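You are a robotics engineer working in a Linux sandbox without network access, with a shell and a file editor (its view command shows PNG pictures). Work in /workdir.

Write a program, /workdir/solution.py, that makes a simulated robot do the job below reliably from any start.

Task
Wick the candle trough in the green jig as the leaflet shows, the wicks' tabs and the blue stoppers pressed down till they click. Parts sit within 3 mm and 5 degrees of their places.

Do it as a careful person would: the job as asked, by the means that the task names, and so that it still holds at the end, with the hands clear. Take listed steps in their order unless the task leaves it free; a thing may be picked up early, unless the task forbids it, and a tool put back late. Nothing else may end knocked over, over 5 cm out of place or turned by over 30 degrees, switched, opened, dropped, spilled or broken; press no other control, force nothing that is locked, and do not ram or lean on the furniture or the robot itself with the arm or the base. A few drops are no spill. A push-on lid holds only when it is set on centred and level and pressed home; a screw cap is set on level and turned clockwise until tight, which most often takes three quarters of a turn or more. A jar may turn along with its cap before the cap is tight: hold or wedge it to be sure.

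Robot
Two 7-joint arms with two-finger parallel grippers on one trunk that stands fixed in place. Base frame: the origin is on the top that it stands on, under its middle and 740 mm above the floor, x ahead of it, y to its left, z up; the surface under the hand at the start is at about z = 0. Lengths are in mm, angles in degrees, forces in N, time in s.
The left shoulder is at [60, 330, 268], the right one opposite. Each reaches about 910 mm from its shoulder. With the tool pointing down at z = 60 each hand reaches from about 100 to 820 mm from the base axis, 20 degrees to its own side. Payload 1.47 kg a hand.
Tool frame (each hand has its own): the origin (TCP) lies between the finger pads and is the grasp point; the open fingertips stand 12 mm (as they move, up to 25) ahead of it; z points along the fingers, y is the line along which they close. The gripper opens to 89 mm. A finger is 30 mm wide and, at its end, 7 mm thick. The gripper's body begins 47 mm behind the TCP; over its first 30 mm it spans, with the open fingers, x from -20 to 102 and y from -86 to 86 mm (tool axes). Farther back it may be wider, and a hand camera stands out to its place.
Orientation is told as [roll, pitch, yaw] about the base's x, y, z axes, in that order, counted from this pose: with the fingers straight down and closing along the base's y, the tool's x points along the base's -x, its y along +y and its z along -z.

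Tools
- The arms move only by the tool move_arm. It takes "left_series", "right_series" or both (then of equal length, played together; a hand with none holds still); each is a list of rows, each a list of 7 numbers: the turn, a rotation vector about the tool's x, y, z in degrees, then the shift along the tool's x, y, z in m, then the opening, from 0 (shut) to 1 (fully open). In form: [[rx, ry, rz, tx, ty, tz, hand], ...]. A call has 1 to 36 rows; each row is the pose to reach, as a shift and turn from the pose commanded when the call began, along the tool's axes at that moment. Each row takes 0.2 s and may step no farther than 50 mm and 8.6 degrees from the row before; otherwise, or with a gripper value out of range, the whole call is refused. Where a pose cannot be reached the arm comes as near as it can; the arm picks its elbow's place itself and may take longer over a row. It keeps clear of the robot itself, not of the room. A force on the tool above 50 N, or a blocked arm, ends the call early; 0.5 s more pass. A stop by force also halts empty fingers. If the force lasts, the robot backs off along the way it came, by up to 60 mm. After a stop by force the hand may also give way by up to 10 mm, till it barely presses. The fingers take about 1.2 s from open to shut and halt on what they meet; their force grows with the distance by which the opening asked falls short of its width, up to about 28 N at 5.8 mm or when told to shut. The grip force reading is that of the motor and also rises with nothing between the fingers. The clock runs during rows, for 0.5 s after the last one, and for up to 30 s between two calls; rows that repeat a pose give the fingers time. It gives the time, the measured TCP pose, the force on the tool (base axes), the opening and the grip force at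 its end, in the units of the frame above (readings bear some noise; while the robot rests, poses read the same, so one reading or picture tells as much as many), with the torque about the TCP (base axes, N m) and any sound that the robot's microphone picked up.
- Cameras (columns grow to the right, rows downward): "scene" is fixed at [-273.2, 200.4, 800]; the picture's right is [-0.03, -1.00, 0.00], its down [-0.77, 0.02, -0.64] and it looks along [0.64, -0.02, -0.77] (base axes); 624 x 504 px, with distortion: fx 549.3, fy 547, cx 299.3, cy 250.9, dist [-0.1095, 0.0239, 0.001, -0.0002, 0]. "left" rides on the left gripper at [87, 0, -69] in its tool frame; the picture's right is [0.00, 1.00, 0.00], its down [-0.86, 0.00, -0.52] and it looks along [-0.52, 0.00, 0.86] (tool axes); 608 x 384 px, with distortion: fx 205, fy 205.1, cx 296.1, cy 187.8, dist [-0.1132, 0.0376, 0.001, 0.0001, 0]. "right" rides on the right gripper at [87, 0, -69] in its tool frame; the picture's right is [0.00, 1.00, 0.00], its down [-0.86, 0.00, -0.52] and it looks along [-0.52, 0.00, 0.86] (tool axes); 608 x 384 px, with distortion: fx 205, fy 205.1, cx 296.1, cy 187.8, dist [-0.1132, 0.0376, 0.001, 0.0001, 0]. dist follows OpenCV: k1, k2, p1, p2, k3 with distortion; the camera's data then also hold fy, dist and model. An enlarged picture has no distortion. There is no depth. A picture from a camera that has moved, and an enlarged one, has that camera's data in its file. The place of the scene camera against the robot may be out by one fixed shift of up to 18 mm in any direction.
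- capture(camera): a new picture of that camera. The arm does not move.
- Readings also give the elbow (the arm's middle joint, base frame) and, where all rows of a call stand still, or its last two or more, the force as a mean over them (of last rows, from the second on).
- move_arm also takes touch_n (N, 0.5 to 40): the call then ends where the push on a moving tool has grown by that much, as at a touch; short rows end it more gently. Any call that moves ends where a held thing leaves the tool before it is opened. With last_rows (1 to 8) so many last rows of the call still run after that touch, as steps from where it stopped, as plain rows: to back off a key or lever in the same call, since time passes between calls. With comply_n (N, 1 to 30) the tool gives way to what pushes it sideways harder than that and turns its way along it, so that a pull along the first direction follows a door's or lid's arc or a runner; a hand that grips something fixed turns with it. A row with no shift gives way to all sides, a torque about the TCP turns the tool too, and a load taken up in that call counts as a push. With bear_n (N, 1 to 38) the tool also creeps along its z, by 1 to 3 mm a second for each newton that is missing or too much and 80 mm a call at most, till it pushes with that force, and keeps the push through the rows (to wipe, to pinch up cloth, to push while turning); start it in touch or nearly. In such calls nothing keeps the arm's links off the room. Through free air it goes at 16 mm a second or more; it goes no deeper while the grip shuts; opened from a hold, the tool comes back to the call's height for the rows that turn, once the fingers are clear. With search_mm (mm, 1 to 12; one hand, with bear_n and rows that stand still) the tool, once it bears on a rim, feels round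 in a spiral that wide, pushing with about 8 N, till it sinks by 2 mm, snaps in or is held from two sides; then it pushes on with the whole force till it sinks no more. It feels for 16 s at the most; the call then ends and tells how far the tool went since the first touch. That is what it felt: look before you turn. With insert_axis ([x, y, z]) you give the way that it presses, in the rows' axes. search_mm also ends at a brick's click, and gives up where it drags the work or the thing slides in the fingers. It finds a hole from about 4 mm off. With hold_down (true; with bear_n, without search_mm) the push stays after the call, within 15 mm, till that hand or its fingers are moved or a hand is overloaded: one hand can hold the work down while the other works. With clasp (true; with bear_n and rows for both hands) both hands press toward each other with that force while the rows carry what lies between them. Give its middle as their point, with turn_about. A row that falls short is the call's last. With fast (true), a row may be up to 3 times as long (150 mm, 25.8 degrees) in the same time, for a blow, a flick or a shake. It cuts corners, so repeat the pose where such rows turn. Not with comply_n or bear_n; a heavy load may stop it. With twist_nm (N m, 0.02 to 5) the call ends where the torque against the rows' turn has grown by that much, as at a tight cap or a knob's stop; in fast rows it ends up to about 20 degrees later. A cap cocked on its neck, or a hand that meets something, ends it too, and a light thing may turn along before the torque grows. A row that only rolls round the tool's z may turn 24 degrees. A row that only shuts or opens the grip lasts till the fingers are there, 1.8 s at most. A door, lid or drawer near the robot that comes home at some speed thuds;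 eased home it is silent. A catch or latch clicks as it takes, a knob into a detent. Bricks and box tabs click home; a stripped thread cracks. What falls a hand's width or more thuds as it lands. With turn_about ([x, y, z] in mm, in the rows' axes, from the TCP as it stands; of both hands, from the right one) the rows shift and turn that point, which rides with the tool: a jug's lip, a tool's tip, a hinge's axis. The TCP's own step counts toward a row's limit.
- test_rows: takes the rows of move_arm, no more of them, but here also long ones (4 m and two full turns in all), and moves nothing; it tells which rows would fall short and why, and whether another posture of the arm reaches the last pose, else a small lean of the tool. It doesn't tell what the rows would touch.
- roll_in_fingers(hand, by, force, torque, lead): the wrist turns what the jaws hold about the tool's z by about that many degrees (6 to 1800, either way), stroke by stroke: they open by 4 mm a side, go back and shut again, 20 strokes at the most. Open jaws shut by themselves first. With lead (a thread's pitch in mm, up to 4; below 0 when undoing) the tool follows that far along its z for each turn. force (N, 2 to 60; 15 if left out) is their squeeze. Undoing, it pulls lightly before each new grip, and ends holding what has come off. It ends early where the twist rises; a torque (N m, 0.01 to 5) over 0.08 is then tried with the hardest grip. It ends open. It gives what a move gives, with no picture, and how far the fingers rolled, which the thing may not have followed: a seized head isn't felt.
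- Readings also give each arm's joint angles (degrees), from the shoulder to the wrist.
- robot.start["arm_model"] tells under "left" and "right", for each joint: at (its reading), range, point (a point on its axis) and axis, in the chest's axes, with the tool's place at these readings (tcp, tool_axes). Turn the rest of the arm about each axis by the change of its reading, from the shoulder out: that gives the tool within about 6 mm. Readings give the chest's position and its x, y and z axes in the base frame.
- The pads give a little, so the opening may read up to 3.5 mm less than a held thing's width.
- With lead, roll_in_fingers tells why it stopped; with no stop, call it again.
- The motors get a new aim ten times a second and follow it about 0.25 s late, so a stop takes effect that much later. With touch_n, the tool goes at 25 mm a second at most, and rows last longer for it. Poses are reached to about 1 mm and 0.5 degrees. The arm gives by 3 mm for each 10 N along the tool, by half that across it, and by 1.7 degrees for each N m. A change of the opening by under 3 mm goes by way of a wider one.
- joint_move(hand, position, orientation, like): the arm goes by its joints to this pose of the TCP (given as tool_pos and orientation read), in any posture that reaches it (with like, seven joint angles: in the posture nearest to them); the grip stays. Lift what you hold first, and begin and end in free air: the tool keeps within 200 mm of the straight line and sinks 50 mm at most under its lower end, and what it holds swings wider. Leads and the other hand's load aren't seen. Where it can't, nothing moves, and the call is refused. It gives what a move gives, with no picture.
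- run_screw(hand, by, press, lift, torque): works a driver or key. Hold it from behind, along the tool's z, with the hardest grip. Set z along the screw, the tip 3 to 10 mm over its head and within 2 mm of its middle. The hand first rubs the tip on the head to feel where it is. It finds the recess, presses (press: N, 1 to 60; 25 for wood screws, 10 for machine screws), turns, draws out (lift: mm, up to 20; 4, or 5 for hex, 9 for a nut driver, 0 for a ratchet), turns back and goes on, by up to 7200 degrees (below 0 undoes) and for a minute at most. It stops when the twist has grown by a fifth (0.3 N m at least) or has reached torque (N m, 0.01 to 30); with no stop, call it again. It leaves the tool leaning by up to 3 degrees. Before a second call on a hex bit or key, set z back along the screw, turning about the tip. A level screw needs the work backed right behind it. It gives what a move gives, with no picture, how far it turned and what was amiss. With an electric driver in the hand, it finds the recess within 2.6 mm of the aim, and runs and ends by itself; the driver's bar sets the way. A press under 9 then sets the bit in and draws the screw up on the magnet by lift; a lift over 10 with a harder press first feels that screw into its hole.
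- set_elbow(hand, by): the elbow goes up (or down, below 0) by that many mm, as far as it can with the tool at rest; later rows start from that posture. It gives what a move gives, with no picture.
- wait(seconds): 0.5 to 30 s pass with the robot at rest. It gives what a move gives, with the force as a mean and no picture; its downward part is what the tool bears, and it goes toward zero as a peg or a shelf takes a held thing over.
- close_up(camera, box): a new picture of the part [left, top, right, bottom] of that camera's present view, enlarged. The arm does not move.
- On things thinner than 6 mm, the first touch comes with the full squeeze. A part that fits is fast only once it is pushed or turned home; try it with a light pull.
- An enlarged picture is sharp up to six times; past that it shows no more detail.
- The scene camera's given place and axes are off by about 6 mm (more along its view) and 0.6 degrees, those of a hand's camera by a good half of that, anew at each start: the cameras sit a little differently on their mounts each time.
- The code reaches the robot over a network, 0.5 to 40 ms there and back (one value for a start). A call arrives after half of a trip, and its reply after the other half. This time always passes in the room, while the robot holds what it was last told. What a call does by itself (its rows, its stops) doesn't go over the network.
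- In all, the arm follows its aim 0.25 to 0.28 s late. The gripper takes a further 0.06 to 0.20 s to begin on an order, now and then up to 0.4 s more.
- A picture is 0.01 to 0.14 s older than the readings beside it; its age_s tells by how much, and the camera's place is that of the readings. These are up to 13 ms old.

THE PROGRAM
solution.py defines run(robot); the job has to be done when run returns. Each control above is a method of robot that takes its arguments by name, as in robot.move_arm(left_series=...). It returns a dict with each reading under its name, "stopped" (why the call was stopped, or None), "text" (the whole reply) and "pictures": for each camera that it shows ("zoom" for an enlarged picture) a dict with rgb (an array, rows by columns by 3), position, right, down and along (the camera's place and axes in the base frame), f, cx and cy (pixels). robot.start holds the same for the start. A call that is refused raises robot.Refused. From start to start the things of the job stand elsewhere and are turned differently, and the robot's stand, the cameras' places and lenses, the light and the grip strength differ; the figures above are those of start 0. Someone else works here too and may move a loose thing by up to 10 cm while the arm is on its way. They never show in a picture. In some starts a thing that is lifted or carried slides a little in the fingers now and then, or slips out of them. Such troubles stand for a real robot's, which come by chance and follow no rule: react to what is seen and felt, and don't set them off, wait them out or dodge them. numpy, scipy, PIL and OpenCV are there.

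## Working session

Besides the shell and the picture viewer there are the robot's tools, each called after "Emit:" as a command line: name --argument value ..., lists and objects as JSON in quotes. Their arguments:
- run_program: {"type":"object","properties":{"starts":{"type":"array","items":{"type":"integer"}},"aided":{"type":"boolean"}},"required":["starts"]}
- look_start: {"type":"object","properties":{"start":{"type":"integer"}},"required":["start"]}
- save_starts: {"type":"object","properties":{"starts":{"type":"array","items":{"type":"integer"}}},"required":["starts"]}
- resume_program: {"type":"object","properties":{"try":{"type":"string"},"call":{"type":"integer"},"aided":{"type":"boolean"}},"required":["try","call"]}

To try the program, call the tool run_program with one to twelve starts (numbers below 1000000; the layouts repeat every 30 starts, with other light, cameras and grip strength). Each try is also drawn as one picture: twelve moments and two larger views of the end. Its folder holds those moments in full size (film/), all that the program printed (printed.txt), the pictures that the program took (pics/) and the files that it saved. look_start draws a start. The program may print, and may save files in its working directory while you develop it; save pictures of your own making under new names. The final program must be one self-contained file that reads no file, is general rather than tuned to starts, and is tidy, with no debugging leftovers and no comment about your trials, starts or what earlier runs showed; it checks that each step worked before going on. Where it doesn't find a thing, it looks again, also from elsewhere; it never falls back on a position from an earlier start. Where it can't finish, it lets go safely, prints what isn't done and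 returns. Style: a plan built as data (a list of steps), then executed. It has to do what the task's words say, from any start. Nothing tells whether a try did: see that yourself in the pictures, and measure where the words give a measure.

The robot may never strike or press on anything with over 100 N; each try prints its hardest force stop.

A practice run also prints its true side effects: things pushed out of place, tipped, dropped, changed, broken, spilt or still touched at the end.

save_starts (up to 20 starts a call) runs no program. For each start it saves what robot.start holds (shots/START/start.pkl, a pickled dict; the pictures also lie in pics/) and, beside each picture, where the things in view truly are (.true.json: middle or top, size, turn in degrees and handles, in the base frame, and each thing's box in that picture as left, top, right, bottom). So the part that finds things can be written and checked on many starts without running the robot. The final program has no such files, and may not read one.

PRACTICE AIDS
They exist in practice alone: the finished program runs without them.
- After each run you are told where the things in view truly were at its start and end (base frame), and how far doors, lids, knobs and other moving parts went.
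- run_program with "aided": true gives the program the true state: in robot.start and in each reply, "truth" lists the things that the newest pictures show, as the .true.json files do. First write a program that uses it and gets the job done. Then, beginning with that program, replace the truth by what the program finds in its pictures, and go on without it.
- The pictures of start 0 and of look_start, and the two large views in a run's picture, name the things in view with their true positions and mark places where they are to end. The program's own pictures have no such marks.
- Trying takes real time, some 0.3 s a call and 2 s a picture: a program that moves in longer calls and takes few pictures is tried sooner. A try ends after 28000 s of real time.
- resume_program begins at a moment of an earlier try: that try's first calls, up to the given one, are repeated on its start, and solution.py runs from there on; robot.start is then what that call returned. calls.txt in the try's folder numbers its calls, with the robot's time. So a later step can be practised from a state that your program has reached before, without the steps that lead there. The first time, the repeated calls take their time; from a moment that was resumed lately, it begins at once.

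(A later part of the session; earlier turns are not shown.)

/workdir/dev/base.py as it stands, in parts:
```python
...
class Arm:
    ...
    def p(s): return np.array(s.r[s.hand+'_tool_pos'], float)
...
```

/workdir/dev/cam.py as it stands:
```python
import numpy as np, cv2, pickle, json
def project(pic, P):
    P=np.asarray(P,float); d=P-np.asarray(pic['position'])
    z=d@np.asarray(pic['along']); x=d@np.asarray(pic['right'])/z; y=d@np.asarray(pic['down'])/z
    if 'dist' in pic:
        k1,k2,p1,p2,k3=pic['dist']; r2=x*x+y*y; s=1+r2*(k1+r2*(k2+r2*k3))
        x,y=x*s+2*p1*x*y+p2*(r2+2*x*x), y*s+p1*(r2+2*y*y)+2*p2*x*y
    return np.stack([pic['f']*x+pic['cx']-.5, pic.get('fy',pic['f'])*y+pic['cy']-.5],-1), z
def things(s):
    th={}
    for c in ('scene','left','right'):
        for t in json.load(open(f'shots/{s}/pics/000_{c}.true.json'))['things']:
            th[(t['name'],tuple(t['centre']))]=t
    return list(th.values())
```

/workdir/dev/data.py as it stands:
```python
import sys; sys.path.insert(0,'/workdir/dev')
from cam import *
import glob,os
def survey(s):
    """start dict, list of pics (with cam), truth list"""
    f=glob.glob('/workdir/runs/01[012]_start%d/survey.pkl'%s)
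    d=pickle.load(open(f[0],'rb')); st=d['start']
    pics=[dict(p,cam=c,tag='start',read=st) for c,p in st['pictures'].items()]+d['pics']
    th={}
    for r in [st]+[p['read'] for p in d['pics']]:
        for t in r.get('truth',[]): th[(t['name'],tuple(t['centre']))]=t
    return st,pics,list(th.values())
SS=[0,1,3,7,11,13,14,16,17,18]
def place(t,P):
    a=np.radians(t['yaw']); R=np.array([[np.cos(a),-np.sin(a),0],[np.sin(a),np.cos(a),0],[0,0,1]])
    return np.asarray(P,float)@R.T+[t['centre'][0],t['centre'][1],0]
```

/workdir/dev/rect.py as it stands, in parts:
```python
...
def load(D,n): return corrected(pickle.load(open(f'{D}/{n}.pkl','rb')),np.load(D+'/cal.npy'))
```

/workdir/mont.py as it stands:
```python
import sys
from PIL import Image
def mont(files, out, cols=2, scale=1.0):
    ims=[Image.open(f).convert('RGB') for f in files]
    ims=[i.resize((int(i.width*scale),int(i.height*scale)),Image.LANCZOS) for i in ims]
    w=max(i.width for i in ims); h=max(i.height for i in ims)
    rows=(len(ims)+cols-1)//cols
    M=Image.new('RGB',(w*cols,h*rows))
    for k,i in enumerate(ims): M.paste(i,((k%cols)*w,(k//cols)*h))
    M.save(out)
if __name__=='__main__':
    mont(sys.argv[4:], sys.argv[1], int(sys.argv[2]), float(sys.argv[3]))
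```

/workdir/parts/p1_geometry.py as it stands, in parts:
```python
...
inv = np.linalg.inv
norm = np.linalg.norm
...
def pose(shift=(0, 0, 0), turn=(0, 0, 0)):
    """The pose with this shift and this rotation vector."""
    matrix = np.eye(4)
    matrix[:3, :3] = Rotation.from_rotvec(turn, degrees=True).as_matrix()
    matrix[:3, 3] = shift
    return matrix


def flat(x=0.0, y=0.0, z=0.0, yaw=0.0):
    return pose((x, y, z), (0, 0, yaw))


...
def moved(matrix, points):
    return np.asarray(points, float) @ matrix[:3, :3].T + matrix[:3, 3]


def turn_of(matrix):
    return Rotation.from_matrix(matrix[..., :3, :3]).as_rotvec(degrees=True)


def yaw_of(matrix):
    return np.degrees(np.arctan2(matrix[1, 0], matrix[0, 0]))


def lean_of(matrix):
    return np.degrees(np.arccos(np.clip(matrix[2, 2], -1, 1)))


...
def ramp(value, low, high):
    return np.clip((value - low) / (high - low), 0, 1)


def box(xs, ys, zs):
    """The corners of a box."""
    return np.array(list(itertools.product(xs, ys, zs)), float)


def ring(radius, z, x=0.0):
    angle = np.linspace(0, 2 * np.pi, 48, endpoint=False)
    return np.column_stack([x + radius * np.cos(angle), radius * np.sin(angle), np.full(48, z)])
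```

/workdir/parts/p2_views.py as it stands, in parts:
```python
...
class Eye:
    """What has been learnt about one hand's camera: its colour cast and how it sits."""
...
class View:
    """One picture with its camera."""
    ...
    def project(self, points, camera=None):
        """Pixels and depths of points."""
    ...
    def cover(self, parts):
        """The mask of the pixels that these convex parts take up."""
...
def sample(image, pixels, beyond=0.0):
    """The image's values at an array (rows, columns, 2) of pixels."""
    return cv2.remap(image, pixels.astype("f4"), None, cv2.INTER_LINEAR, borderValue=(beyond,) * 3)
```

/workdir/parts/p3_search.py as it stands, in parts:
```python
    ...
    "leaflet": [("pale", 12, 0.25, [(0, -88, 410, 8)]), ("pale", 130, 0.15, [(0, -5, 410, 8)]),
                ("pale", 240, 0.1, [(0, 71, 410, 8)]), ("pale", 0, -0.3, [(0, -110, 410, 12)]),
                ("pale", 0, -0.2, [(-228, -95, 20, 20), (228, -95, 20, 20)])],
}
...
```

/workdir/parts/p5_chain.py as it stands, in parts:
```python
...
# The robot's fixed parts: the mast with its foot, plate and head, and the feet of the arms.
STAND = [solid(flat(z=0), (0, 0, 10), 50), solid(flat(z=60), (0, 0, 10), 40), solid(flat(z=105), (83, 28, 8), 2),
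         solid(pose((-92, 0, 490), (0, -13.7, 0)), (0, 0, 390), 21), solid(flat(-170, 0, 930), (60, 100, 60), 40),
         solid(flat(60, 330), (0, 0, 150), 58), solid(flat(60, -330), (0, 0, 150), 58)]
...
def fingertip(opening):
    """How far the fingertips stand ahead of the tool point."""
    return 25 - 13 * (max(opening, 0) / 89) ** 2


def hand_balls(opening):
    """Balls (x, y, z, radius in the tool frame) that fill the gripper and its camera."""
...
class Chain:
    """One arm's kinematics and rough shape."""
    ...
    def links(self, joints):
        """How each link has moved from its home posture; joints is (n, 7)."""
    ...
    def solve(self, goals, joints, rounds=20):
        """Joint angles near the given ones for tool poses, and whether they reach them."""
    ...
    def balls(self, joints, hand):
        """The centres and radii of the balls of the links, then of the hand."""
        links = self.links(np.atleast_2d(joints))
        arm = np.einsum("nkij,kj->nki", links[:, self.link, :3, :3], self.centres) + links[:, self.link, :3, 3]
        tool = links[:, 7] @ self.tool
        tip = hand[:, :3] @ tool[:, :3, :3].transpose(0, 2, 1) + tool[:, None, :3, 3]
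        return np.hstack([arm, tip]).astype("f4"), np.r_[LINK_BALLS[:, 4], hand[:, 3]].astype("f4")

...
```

```bash
cd /workdir && python - <<'E'
s=open('parts/p5_chain.py').read()
s=s.replace('''        arm = np.einsum("nkij,kj->nki", links[:, self.link, :3, :3], self.centres) + links[:, self.link, :3, 3]
        tool = links[:, 7] @ self.tool
''','''        own, tool = links[:, self.link], links[:, 7] @ self.tool
        arm = np.einsum("nkij,kj->nki", own[..., :3, :3], self.centres) + own[..., :3, 3]
''')
open('parts/p5_chain.py','w').write(s)
s=open('parts/p3_search.py').read()
s=s.replace('''("pale", 240, 0.1, [(0, 71, 410, 8)]), ("pale", 0, -0.3,''','''("green", 52, 0.3, [(-22, -60, 120, 16), (130, -60, 125, 16)]), ("pale", 0, -0.3,''')
open('parts/p3_search.py','w').write(s)
E
python dev/t_search.py | cut -c1-62; python dev/t_plan.py
```

```text
0 bench [354. 178.] [1267.  825.] 45 8.1s | lea 0.80 44/-2 | j
1 bench [ 323. -149.] [ 825. 1286.] 45 8.5s | lea 0.78 6/-0 | 
3 bench [355. 171.] [1261.  817.] 45 8.3s | lea 0.82 5/2 | jig
7 bench [214.  33.] [1274.  825.] 45 8.0s | lea 0.81 3/1 | jig
11 bench [360. 184.] [1277.  825.] 45 6.9s | lea 0.78 9/1 | ji
13 bench [ 320. -148.] [ 817. 1264.] 45 5.6s | lea 0.80 4/0 | 
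14 bench [348. 172.] [1264.  817.] 45 7.6s | lea 0.82 10/3 | j
16 bench [285. 103.] [1258.  817.] 45 8.2s | lea 0.79 3/2 | ji
17 bench [226.  77.] [ 818. 1257.] 0 7.8s | lea 0.83 12/-2 | j
18 bench [229. 174.] [ 818. 1268.] 0 6.5s | lea 0.89 8/-3 | ji
0 ugh l:(20, 0) r:(999, 0) | bar l:(17, 0) r:(53, -30) | wick l:(15, 0) r:(11, 0) | pper l:(37, 0) r:(17, 0) 3s
1 ugh l:(46, 30) r:(32, 0) | bar l:(39, -15) r:(60, 0) | wick l:(45, 30) r:(20, 0) | pper l:(30, 15) r:(48, 15) 3s
3 ugh l:(18, 0) r:(999, 0) | bar l:(23, 0) r:(999, 0) | wick l:(26, 0) r:(26, 0) | pper l:(51, 0) r:(31, -15) 3s
7 ugh l:(18, 0) r:(24, 0) | bar l:(45, 15) r:(22, 0) | wick l:(15, 0) r:(40, 15) | pper l:(56, 30) r:(63, -15) 4s
11 ugh l:(18, 0) r:(56, -30) | bar l:(18, 0) r:(55, -30) | wick l:(15, 0) r:(19, 0) | pper l:(29, 0) r:(23, 0) 3s
13 ugh l:(999, 0) r:(74, -15) | bar l:(29, 15) r:(56, 15) | wick l:(45, 30) r:(17, 0) | pper l:(46, 30) r:(19, 0) 4s
14 ugh l:(23, 0) r:(999, 0) | bar l:(25, 0) r:(999, 0) | wick l:(20, 0) r:(11, 0) | pper l:(104, -30) r:(50, -15) 4s
16 ugh l:(21, 0) r:(30, -15) | bar l:(23, 0) r:(74, -45) | wick l:(14, 0) r:(26, 0) | pper l:(120, -30) r:(99, -30) 5s
17 ugh l:(28, 0) r:(46, -15) | bar l:(66, -30) r:(55, 15) | wick l:(9, 0) r:(21, 0) | pper l:(34, -15) r:(39, 0) 5s
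18 ugh l:(52, -15) r:(999, 0) | bar l:(59, -30) r:(999, 0) | wick l:(20, 0) r:(12, 0) | pper l:(70, 15) r:(66, 15) 4s
```

```bash
cd /workdir && cat > dev/t_ov.py <<'E'
import sys,time; sys.path.insert(0,'dev')
from data import survey,SS
import pickle
exec(''.join(open('parts/'+f).read() for f in ('p1_geometry.py','p2_views.py','p5_chain.py')))
C=pickle.load(open('dev/coarse.pkl','rb')); ims=[]
sph=np.random.default_rng(0).normal(size=(200,3)); sph/=norm(sph,axis=1,keepdims=True)
for s,k in ((0,6),(0,7),(7,6),(18,7)):
    st,pics,T=survey(s); p=pics[k]; v=View(p,Eye(p['rgb']),None,89); im=cv2.resize(p['rgb'][:,:,::-1],None,fx=1.6,fy=1.6,interpolation=cv2.INTER_CUBIC)
    def outline(parts,col):
        m=cv2.resize(v.cover(parts),None,fx=1.6,fy=1.6)>0.5
        cv2.drawContours(im,cv2.findContours(m.astype('u1'),cv2.RETR_LIST,1)[0],-1,col,1)
    outline([moved(inv(t),(box(*[(-a,a) for a in h])[:,None]+r*sph).reshape(-1,3)) for t,h,r in STAND[:4]],(0,255,255))
    for h in('left','right'):
        c,r=Chain(st,h).balls(np.array(p['read'][h+'_joint angles']),hand_balls(89))
        n=len(r) if h!=p['cam'] else 13
        outline([a+b*sph for a,b in zip(c[0][:n],r)],(0,0,255))
        if h==p['cam']: outline([a+b*sph for a,b in zip(c[0][27:],r[27:]) if b<18 and b!=11],(0,255,0))
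    L=C[s][2][0][2]; outline([moved(L,np.vstack([box((-210,210),(-96,),(0,)),box((-210,210),(90,),(265,))]))],(255,0,0))
    ims.append(im)
cv2.imwrite('v/a.png',np.vstack([np.hstack(ims[:2]),np.hstack(ims[2:])]))
E
python dev/t_ov.py
```

```text
Traceback (most recent call last):
  File "/workdir/dev/t_ov.py", line 14, in <module>
    c,r=Chain(st,h).balls(np.array(p['read'][h+'_joint angles']),hand_balls(89))
                                   ~~~~~~~~~^^^^^^^^^^^^^^^^^^^
KeyError: 'left_joint angles'
```

View /workdir/v/a.png

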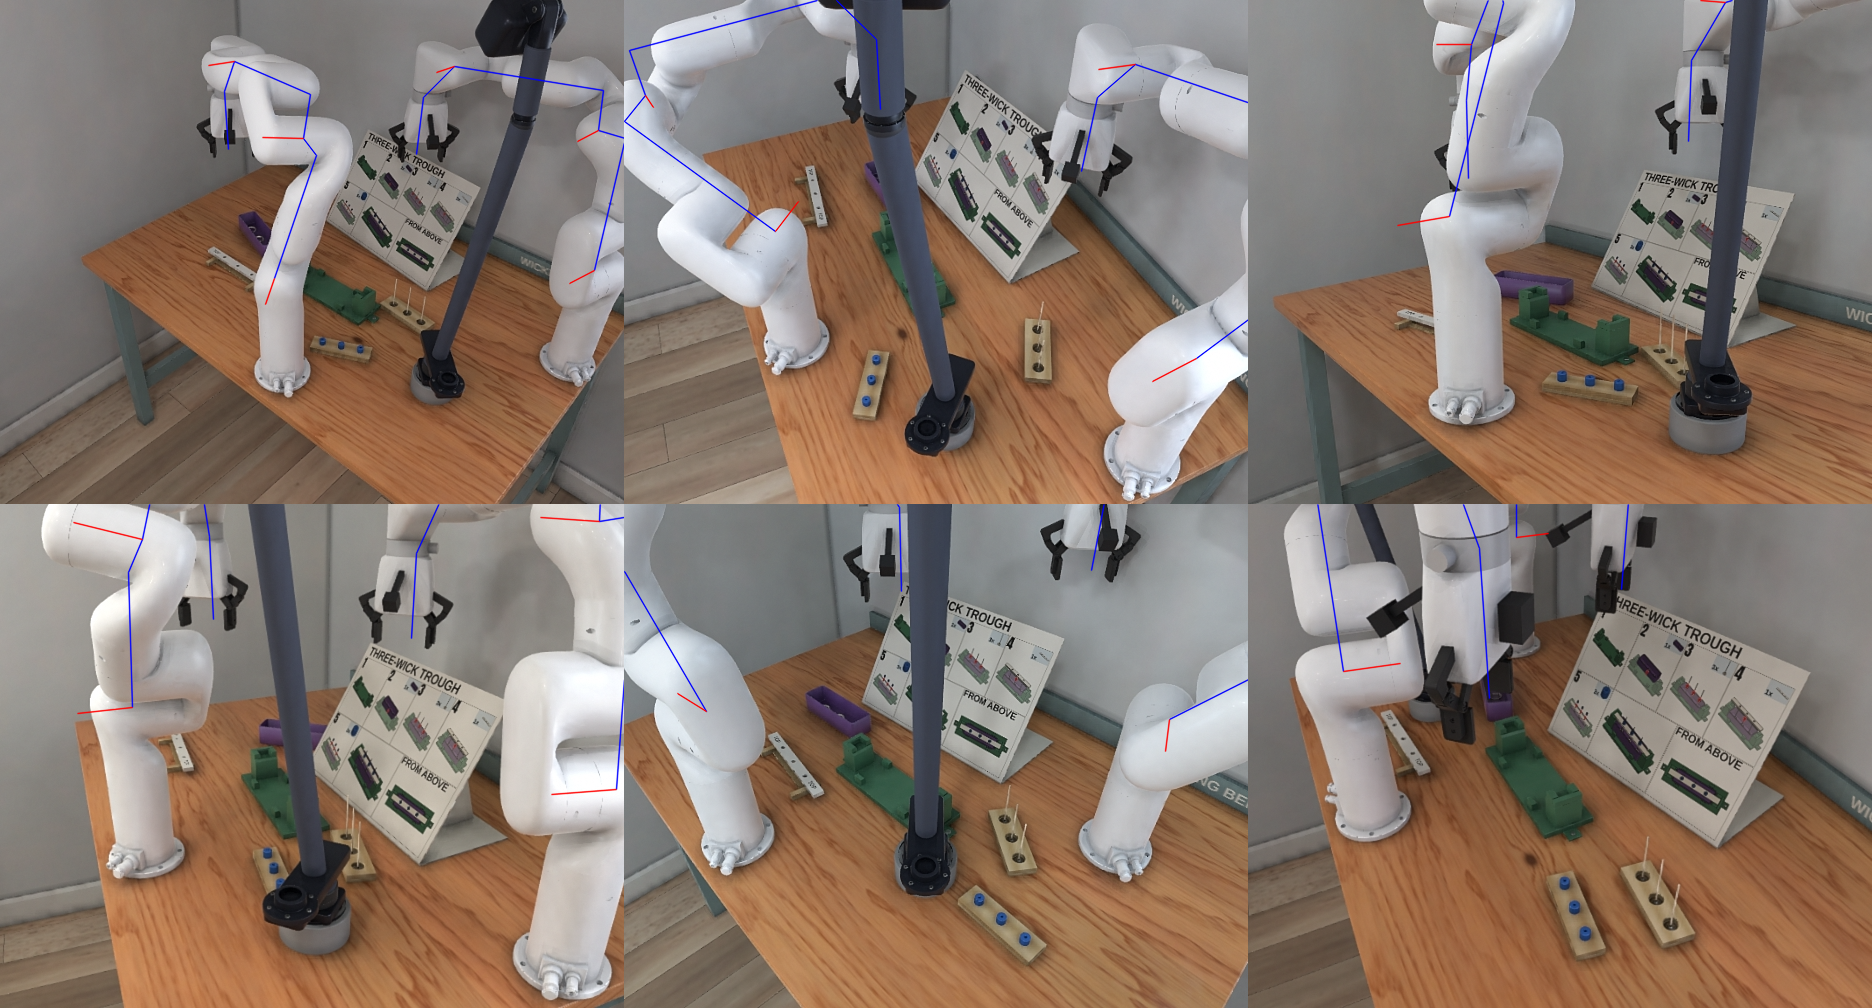

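```bash
cd /workdir && python - <<'E'
s=open('dev/t_ov.py').read()
s=s.replace("np.array(p['read'][h+'_joint angles'])","np.array(eval(open(glob.glob('runs/01[01]_start%d/printed.txt'%s)[0]).read().strip()[:-4])[2 if h=='left' else 5])").replace('import pickle','import pickle,glob')
open('dev/t_ov.py','w').write(s)
E
python dev/t_ov.py && python -c "
import sys; sys.path.insert(0,'dev')
from data import survey
print([ (k,str(v)[:80]) for k,v in survey(0)[1][6]['read'].items()])"
```

```text
[('stopped', 'None'), ('text', 'taken'), ('taken', ''), ('truth', "[{'name': 'candle trough', 'centre': [565.0, 360.0, 23.0], 'size': [180.0, 56.0,")]
```

View /workdir/v/a.png

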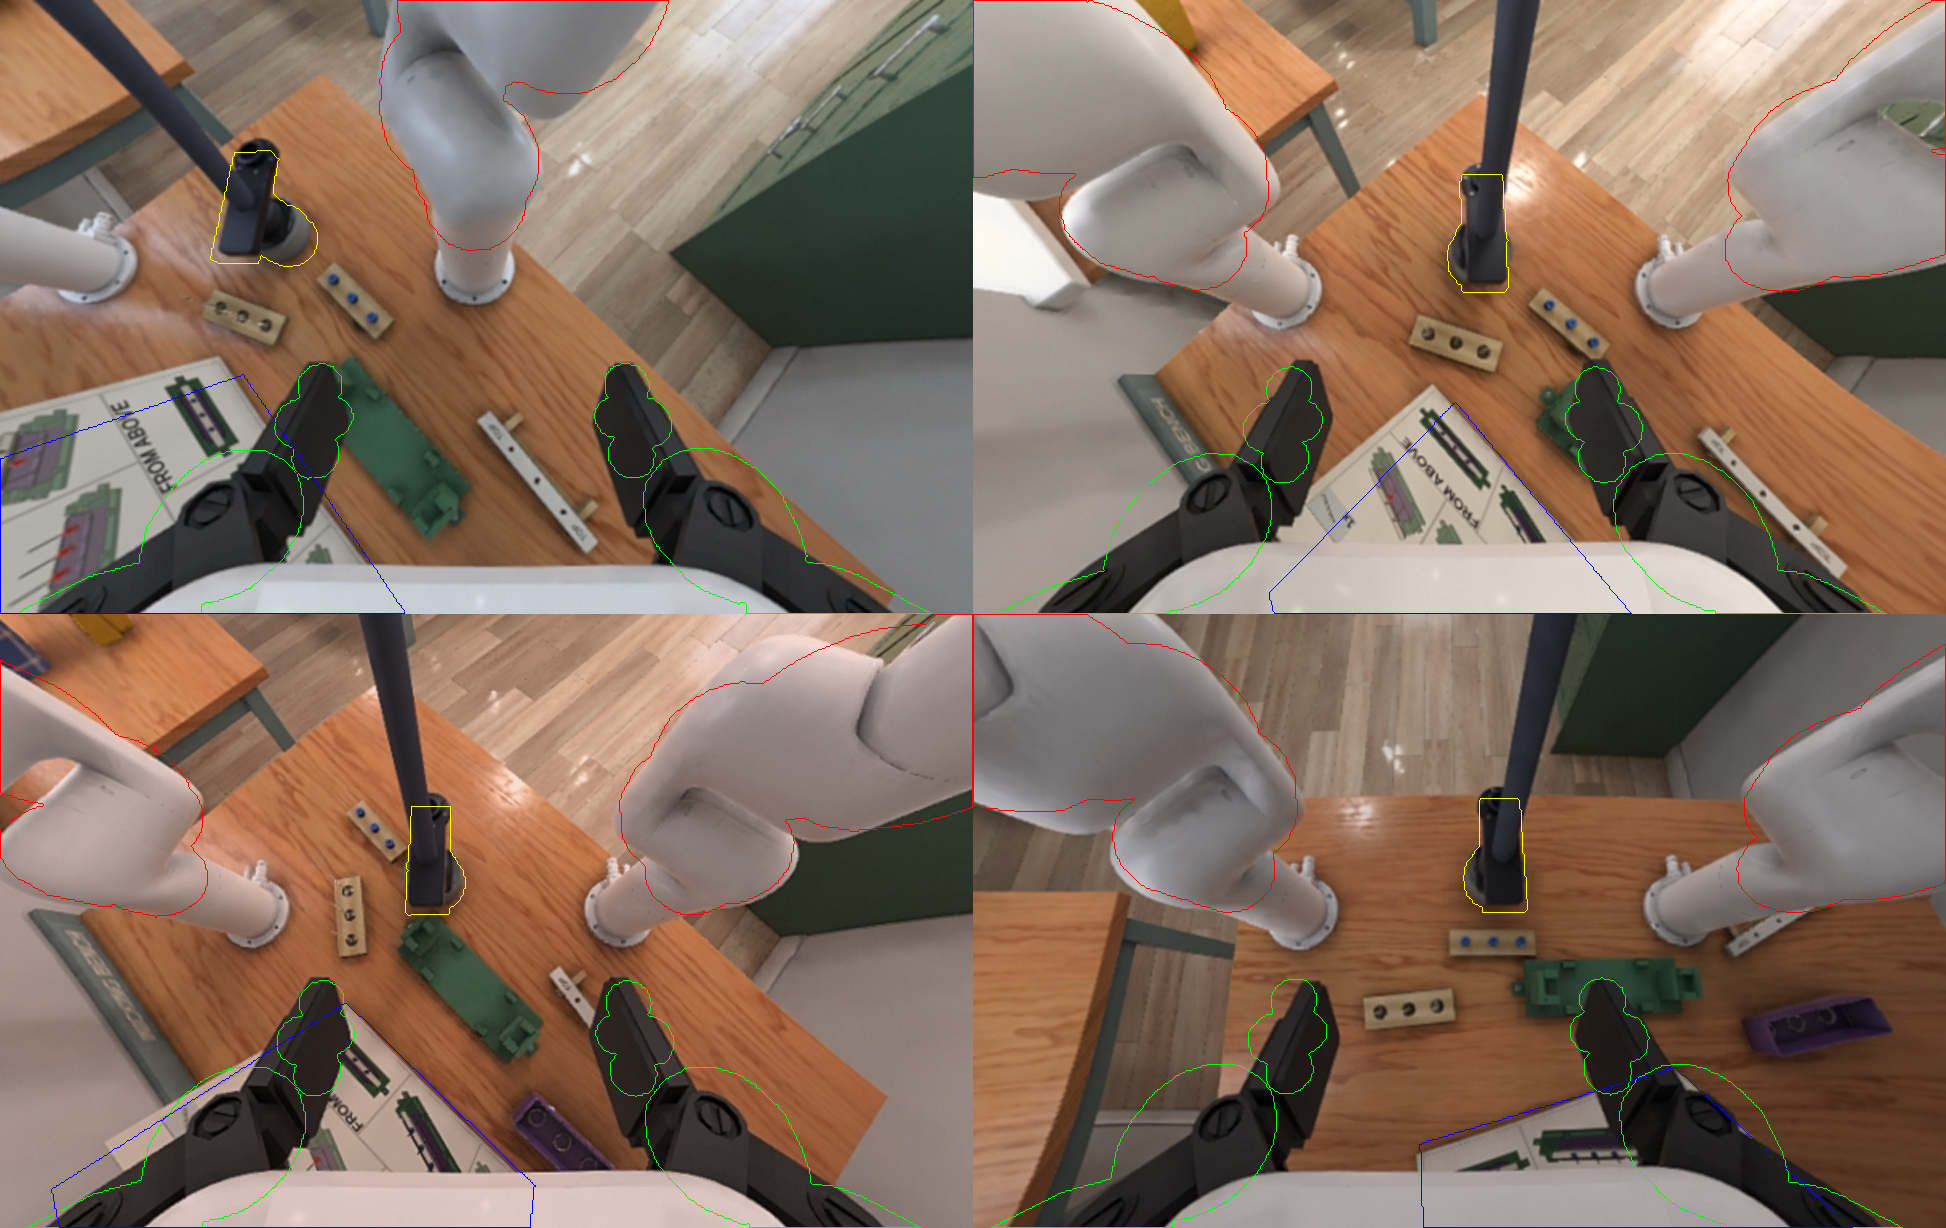

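```bash
cd /workdir && sed -i 's/\[(-228, -95, 20, 20), (228, -95, 20, 20)\]/[(-232, -76, 28, 20), (232, -76, 28, 20)]/' parts/p3_search.py && sed -i 's/solid(flat(z=105), (83, 28, 8), 2)/solid(flat(-11, 0, 105), (86, 24, 8), 3)/' parts/p5_chain.py && ls runs/006_start5/*.pkl runs/007_start5/*.pkl runs/008_start3/*.pkl | xargs -n1 basename | tr '\n' ' '; python mont.py v/a.png 3 1 runs/006_start5/{th_f,tp_z,w0_z,w2_z,w3_z,w4_z}.png runs/007_start5/bh_f.png runs/008_start3/{s0_z,s1_z}.png
```

```text
th2_f.pkl th2_z.pkl th_f.pkl th_z.pkl tp_f.pkl tp_z.pkl w0_f.pkl w0_z.pkl w1_f.pkl w1_z.pkl w2_f.pkl w2_z.pkl w3_f.pkl w3_z.pkl w4_f.pkl w4_z.pkl w5_f.pkl w5_z.pkl bh_f.pkl bh_z.pkl bu.pkl w-1_f.pkl w-1_z.pkl w1_f.pkl w1_z.pkl wa_f.pkl wa_z.pkl bu.pkl bu2.pkl g0.pkl g1.pkl h0.pkl h1.pkl pole.pkl s0_f.pkl s0_z.pkl s1_f.pkl s1_z.pkl s2_f.pkl s2_z.pkl su.pkl su2.pkl 
```

View /workdir/v/a.png

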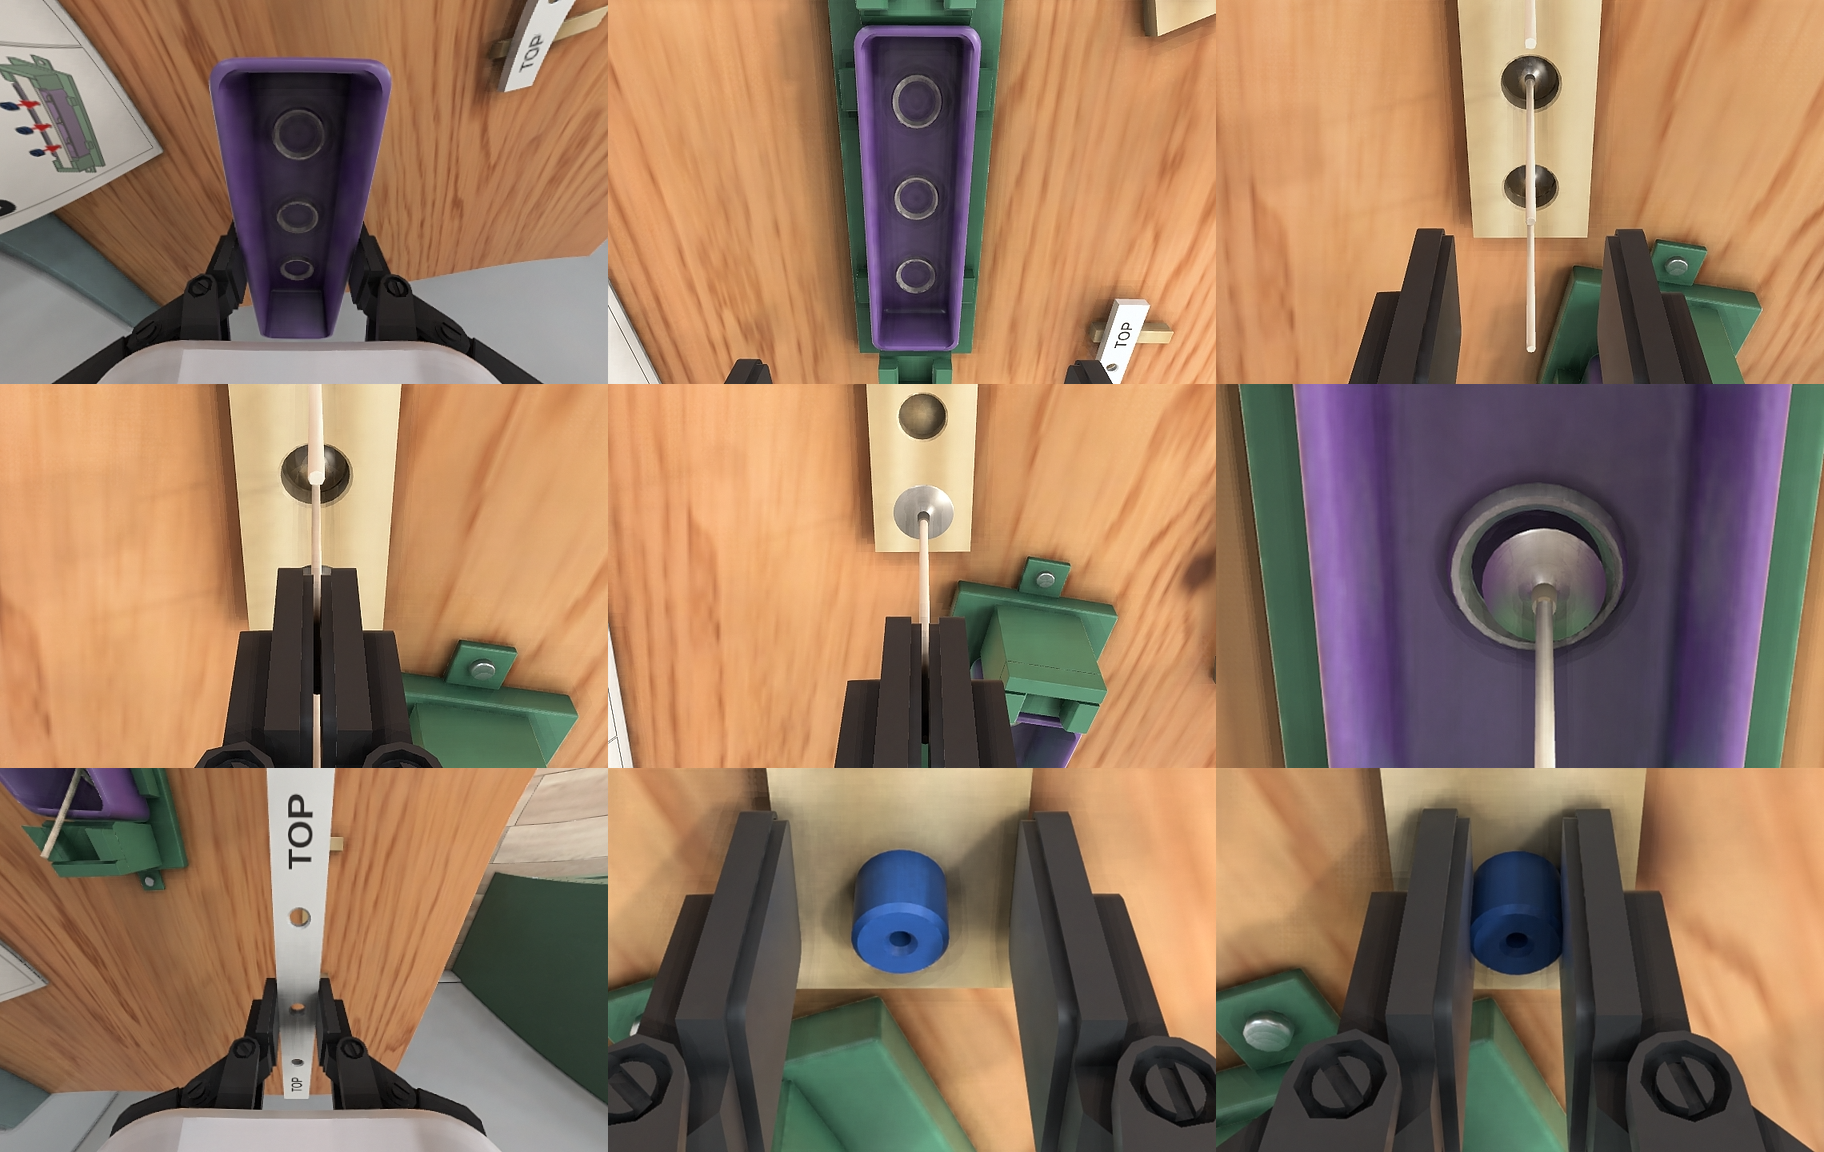

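```bash
cd /workdir && cat > parts/p4_fit.py <<'E'


# ---------------------------------------------------------------- fine fit of outlines

def rounded(length, width, radius, z):
    """The outline of a rectangle with round corners."""
    arc = ring(radius, z)[1::2]
    return arc + np.sign(arc) * (length / 2 - radius, width / 2 - radius, 0)


def turned_part(*profile, x=0.0):
    """The hull of a round part, from pairs of radius and height."""
    return np.vstack([ring(radius, z, x) for radius, z in profile])


SEATS = (-54, 0, 54)  # where the rings, the wicks and the bar's holes lie along the jig
SLOTS = (-45, 0, 45)  # where the parts stand along their holders
PLATE_TOP, RING_FLOOR, POCKET_FLOOR, BAR_TOP, WICK_LENGTH = 12.0, 17.0, 58.0, 66.0, 90.5
POSTS = [box((side * 92, side * 125.5), (-24, 24), (12, 68)) for side in (-1, 1)]
GUIDES = [box((a * 52, a * 72), (b * 28.5, b * 40), (12, 22)) for a in (-1, 1) for b in (-1, 1)]
EARS = [box((side * 128, side * 152), (-14, 14), (0, 9)) for side in (-1, 1)]
TAB, STEM = turned_part((9.5, 0.1), (9.5, 0.6)), turned_part((1.25, 9), (1.25, WICK_LENGTH))
STOPPER = turned_part((7.5, 0), (7.5, 12), (6.5, 13))
SPIGOT = turned_part((3.7, -5), (3.7, 0))

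# A shape is a list of layers (colour, convex parts, parts that hide them), with its origin in the middle of its foot.
# The colour None stands for any edge, a leading minus for a hole in that colour.
SHAPES = {
    "jig": [("green", [box((-129.5, 129.5), (-44.5, 44.5), (0, 11.7)), *POSTS], GUIDES + EARS)],
    "trough": [("purple", [np.vstack([rounded(177, 53, 7, 0), rounded(180, 56, 8, 2),
                                      rounded(180, 56, 8, 44), rounded(177, 53, 7, 46)])], [])],
    "bar": [("pale", [box((-115, 115), (-11, 11), (0, 8))], []), ("-pale", [ring(4.3, 7.5, x) for x in SEATS], [])],
    "wick": [(None, [TAB], [STEM]), ("bright", [STEM], [])],
    "stopper": [("blue", [STOPPER, SPIGOT], [])],
    "wick holder": [("tan", [box((-70, 70), (-24, 24), (0, 14))], [])],
    "stopper holder": [("tan", [box((-70, 70), (-20, 20), (0, 14))], [])],
    "leaflet": [("pale", [np.vstack([box((-210, 210), (-96, 96), (0,)), box((-210, 210), (90,), (265,))])], [])],
}


def bodies(name, place):
    """The convex parts of a thing where it stands."""
    return [moved(place, part) for part in SHAPES[name][0][1] + SHAPES[name][0][2]]


def fingers(view):
    """The convex parts of the gripper that a view's own camera sees."""
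    tip, gap = fingertip(view.opening), view.opening / 2
    parts = [box((-28, 28), (-52, 52), (-47, -75))]
    for side in (-1, 1):
        parts += [box((-15.5, 15.5), (side * gap, side * (gap + 7.5)), (tip + 0.5, tip - 40)),
                  box((-15.5, 15.5), (side * (gap + 5), side * (gap + 15)), (tip - 10, tip - 45)),
                  box((-19, 19), (side * (gap + 4), side * (60 + 0.6 * gap)), (tip - 33, -75))]
    return [moved(view.tool, part) for part in parts]


def outline(view, place, layer, hidden):
    """Points on the visible outline of a layer, in its own frame, with their outward normals in the picture."""
    _, parts, blockers = layer
    points, normals = [], []
    for part in parts:
        pixels = view.project(moved(place, part))[0]
        order = cv2.convexHull(pixels.astype("f4"), returnPoints=False)[:, 0]
        steps = np.roll(pixels[order], -1, 0) - pixels[order]
        ends = np.cumsum(norm(steps, axis=1))
        marks = np.arange(0.01, ends[-1], np.clip(ends[-1] / 150, 2, 12))
        edge = np.searchsorted(ends, marks)
        share = (ends[edge] - marks) / norm(steps[edge], axis=1)
        points.append(part[order][edge] * share[:, None] + part[np.roll(order, -1)][edge] * (1 - share[:, None]))
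        normals.append(steps[edge, ::-1] * (1, -1) / norm(steps[edge], axis=1, keepdims=True))
    points, normals = np.vstack(points), np.vstack(normals)
    pixels = view.project(moved(place, points))[0]
    own = view.cover([moved(place, part) for part in parts + blockers])
    free = sample(np.maximum(own, hidden), (pixels + 3 * normals)[None], 1.0)[0] < 0.2
    free &= sample(hidden, (pixels - 3 * normals)[None], 1.0)[0] < 0.2
    return points[free], normals[free]


def edge_strength(view, colour, pixels, normals):
    """How much the picture looks like a layer's edge at pixels (n, k, 2) with normals (n, 2), from 0 to 1."""
    normals = normals[:, None]
    inner, outer = (sample(view.rgb, pixels + by * normals) for by in (-0.8, 0.8))
    change = inner[..., 2] - outer[..., 2] if colour == "bright" else abs(inner - outer).mean(2)
    contrast = np.maximum(change, 0) / (inner.mean(2) + outer.mean(2) + 40)
    strength = contrast / (contrast + 0.04) * (np.minimum(inner.max(2), outer.max(2)) > 0)
    if colour in (None, "bright"):
        return strength
    inner, outer = (sample(view.colours[colour.lstrip("-")], pixels + by * normals) for by in (-2.5, 2.5))
    return strength * ramp(outer - inner if colour[0] == "-" else inner - outer, -0.05, 0.6)


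def find_edges(view, place, shape, hidden, reach, jointly):
    """Outline points, their normals, the pixels of the edges found within reach (mm) and the strength of those."""
    layers = [(layer[0], *outline(view, place, layer, hidden)) for layer in shape]
    layers = [(colour, points, normals, view.project(moved(place, points))[0])
              for colour, points, normals in layers if len(points)]
    if not layers:
        return np.zeros((0, 3)), np.zeros((0, 2)), np.zeros((0, 2)), np.zeros(0)
    points, normals, pixels = (np.vstack([layer[i] for layer in layers]) for i in (1, 2, 3))
    span = max(2.5, reach * view.focal[0] / np.median(view.project(moved(place, points))[1]))
    if jointly:
        steps = np.linspace(-span, span, min(61, int(span * 1.3) | 1))
        shifts = np.dstack(np.meshgrid(steps, steps)).reshape(1, -1, 2)
        total = sum(edge_strength(view, colour, at[:, None] + shifts, out).sum(0) for colour, _, out, at in layers)
        best = (total * (1 - 0.1 * norm(shifts[0], axis=1) / span)).argmax()
        return points, normals, pixels + shifts[0, best], np.full(len(points), 0.5)
    steps = np.arange(-span, span + 0.1, 0.25 if span < 12 else 0.5)
    strength = np.vstack([edge_strength(view, colour, at[:, None] + steps[:, None] * out[:, None], out)
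                          for colour, _, out, at in layers])
    peak = (strength * (1 - 0.25 * abs(steps) / span)).argmax(1)
    height = strength[np.arange(len(peak)), peak]
    mass = np.maximum(strength - 0.75 * height[:, None], 0) * (abs(steps - steps[peak, None]) < 2) + 1e-9
    offset = mass @ steps / mass.sum(1)
    return points, normals, pixels + offset[:, None] * normals, height


FLAT = (20, 20, 0, 0, 0, 10)  # how far a thing that lies flat may be from a guess: shifts, then turns
CAMERA_PLAY = (4, 4, 5, 0.5, 0.5, 0.5)


def fit(shape, guess, views, play=FLAT, reach=12.0, hiding=(), pivot=None, calibrate=False):
    """The pose at which a shape's outline matches the views, and the share of the outline that was seen to match.

    play is about the axes of pivot. With calibrate, how the views' camera sits is fitted as well.
    """
    pivot = guess if pivot is None else pivot
    spread = np.r_[play, CAMERA_PLAY if calibrate else np.zeros(6)].astype(float)
    free = np.nonzero(spread)[0]
    hidden = [view.cover([*fingers(view), *hiding]) for view in views]

    def unpack(values):
        values = values * spread
        return pivot @ pose(values[:3], values[3:6]) @ inv(pivot) @ guess, pose(values[6:9], values[9:])

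    def misfit(values):
        place, fix = unpack(values)
        return np.concatenate([
            ((view.project(moved(place, points), view.mount @ fix if calibrate else None)[0] - found) * normals).sum(1)
            for view, (points, normals, found, _) in zip(views, edges)])

    values = np.zeros(12)
    for stage, span in enumerate([reach, *(s for s in (8, 5, 3, 2) if s < reach), 1.2, 0.8, 0.6]):
        edges = [find_edges(view, unpack(values)[0], shape, mask, span, stage == 0) for view, mask in zip(views, hidden)]
        strength = np.concatenate([edge[3] for edge in edges])
        if len(strength) < 12:
            return guess, 0.0
        for _ in range(4):
            errors = misfit(values)
            slopes = np.column_stack([(misfit(values + 1e-3 * np.eye(12)[i]) - errors) / 1e-3 for i in free])
            scale = max(0.7, 1.5 * np.median(abs(errors[strength >= min(0.15, strength.max())])))
            weights = ramp(strength, 0.08, 0.45) / (1 + (errors / scale) ** 2) / (3 * scale ** 2)
            values[free] -= np.linalg.solve(slopes.T @ (weights[:, None] * slopes) + np.eye(len(free)),
                                            slopes.T @ (weights * errors) + values[free])
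        if calibrate:
            views[0].eye.fix = unpack(values)[1]
    return unpack(values)[0], float(np.mean((strength > 0.2) & (abs(misfit(values)) < 1.5)))
E
cat > dev/lib.py <<'E'
import sys,time,pickle,glob,os
exec(''.join(open(f).read() for f in sorted(glob.glob('/workdir/parts/p[1-5]*.py'))))
np.set_printoptions(suppress=True,precision=2,linewidth=170)
def load(f,eye,opening=89):
    p=pickle.load(open(f,'rb')); T=np.eye(4); T[:3,3],T[:3,:3]=p['tool']; return View(p,eye,T,opening)
def draw(view,shape,place,hiding=(),k=1.5):
    im=cv2.resize(np.clip(view.rgb,0,255).astype('u1')[:,:,::-1],None,fx=k,fy=k,interpolation=cv2.INTER_CUBIC)
    pts,nrm,found,st=find_edges(view,place,shape,view.cover([*fingers(view),*hiding]),0.6,False)
    if len(pts):
        px=view.project(moved(place,pts))[0]; e=abs(((px-found)*nrm).sum(1))
        for a,s,x in zip(px,st,e): cv2.circle(im,tuple((((a+.5)*k-.5)*16).astype(int)),14,(0,255,0) if s>.2 and x<1.5 else (0,0,255),-1,16,4)
    return im
def tile(ims,cols,name='a'):
    h=max(i.shape[0] for i in ims); w=max(i.shape[1] for i in ims)
    ims=[np.pad(i,((0,h-i.shape[0]),(0,w-i.shape[1]),(0,0))) for i in ims]; ims+=[ims[0]*0]*(-len(ims)%cols)
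    cv2.imwrite('/workdir/v/%s.png'%name,np.vstack([np.hstack(ims[i:i+cols]) for i in range(0,len(ims),cols)]))
def show(T): return '%s yaw %.2f lean %.2f'%(T[:3,3],yaw_of(T),lean_of(T))
E
cat > dev/t_fit.py <<'E'
exec(open('/workdir/dev/lib.py').read())
D='runs/005_start5/'
eye=Eye(pickle.load(open(D+'j0_f.pkl','rb'))['rgb'])
for sel in (['j%d_0'%i for i in range(9)],['j%d_%d'%(i,k) for i in range(9) for k in(1,2)],['j%d_f'%i for i in range(9)],['j%d_0'%i for i in (0,2,4)],['j%d_0'%i for i in (1,3,5)],['j%d_0'%i for i in (6,7,8)]):
    eye.fix=np.eye(4); V=[load(D+n+'.pkl',eye) for n in sel]; t=time.time()
    J,q=fit(SHAPES['jig'],flat(332,198,0,43),V,calibrate=True)
    print(len(sel),show(J),'q %.2f'%q,eye.fix[:3,3],turn_of(eye.fix),'%.1fs'%(time.time()-t))
print(np.load(D+'cal.npy'))
c=np.load(D+'cal.npy'); eye.fix=pose(c[:3],c[3:])
V=[load(D+'j%d_0.pkl'%i,eye) for i in range(9)]
for v in V:
    J,q=fit(SHAPES['jig'],flat(332,198,0,43),[v],play=(20,20,20,0,0,10)); print(show(J),'%.2f'%q,v.tool[:3,3],Rotation.from_matrix((v.tool@FINGERS_DOWN)[:3,:3]).as_euler('xyz',True).round())
J,q=fit(SHAPES['jig'],flat(332,198,0,43),V)
tile([draw(v,SHAPES['jig'],J) for v in V[::2][:4]],2)
E
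python dev/t_fit.py
```

```text
9 [326.56 203.11   0.  ] yaw 45.02 lean 0.00 q 0.93 [-1.36 -0.31  0.26] [-0.42  0.05 -0.21] 1.5s
18 [326.61 203.07   0.  ] yaw 45.07 lean 0.00 q 0.83 [-1.   -0.27  0.25] [-0.4  -0.02 -0.24] 2.9s
9 [326.63 203.14   0.  ] yaw 45.12 lean 0.00 q 0.95 [-1.15 -0.58 -0.1 ] [-0.5   0.03 -0.3 ] 0.8s
3 [326.15 203.8    0.  ] yaw 45.23 lean 0.00 q 0.94 [-0.96 -1.22 -0.08] [-0.52  0.11 -0.42] 0.4s
3 [327.62 203.23   0.  ] yaw 45.80 lean 0.00 q 0.94 [-1.72 -1.26  0.14] [-0.67  0.2  -0.88] 0.3s
3 [326.74 202.83   0.  ] yaw 44.98 lean 0.00 q 0.92 [-1.24 -0.93  0.05] [-0.5   0.03 -0.18] 0.5s
[-0.92 -0.56  0.16 -0.45 -0.03 -0.28  0.  ]Traceback (most recent call last):
  File "/workdir/dev/t_fit.py", line 9, in <module>
    c=np.load(D+'cal.npy'); eye.fix=pose(c[:3],c[3:])
                                    ~~~~^^^^^^^^^^^^^
  File "<string>", line 27, in pose
  File "scipy/spatial/transform/_rotation.pyx", line 1280, in scipy.spatial.transform._rotation.Rotation.from_rotvec
ValueError: Expected `rot_vec` to have shape (3,) or (N, 3), got (4,)
```

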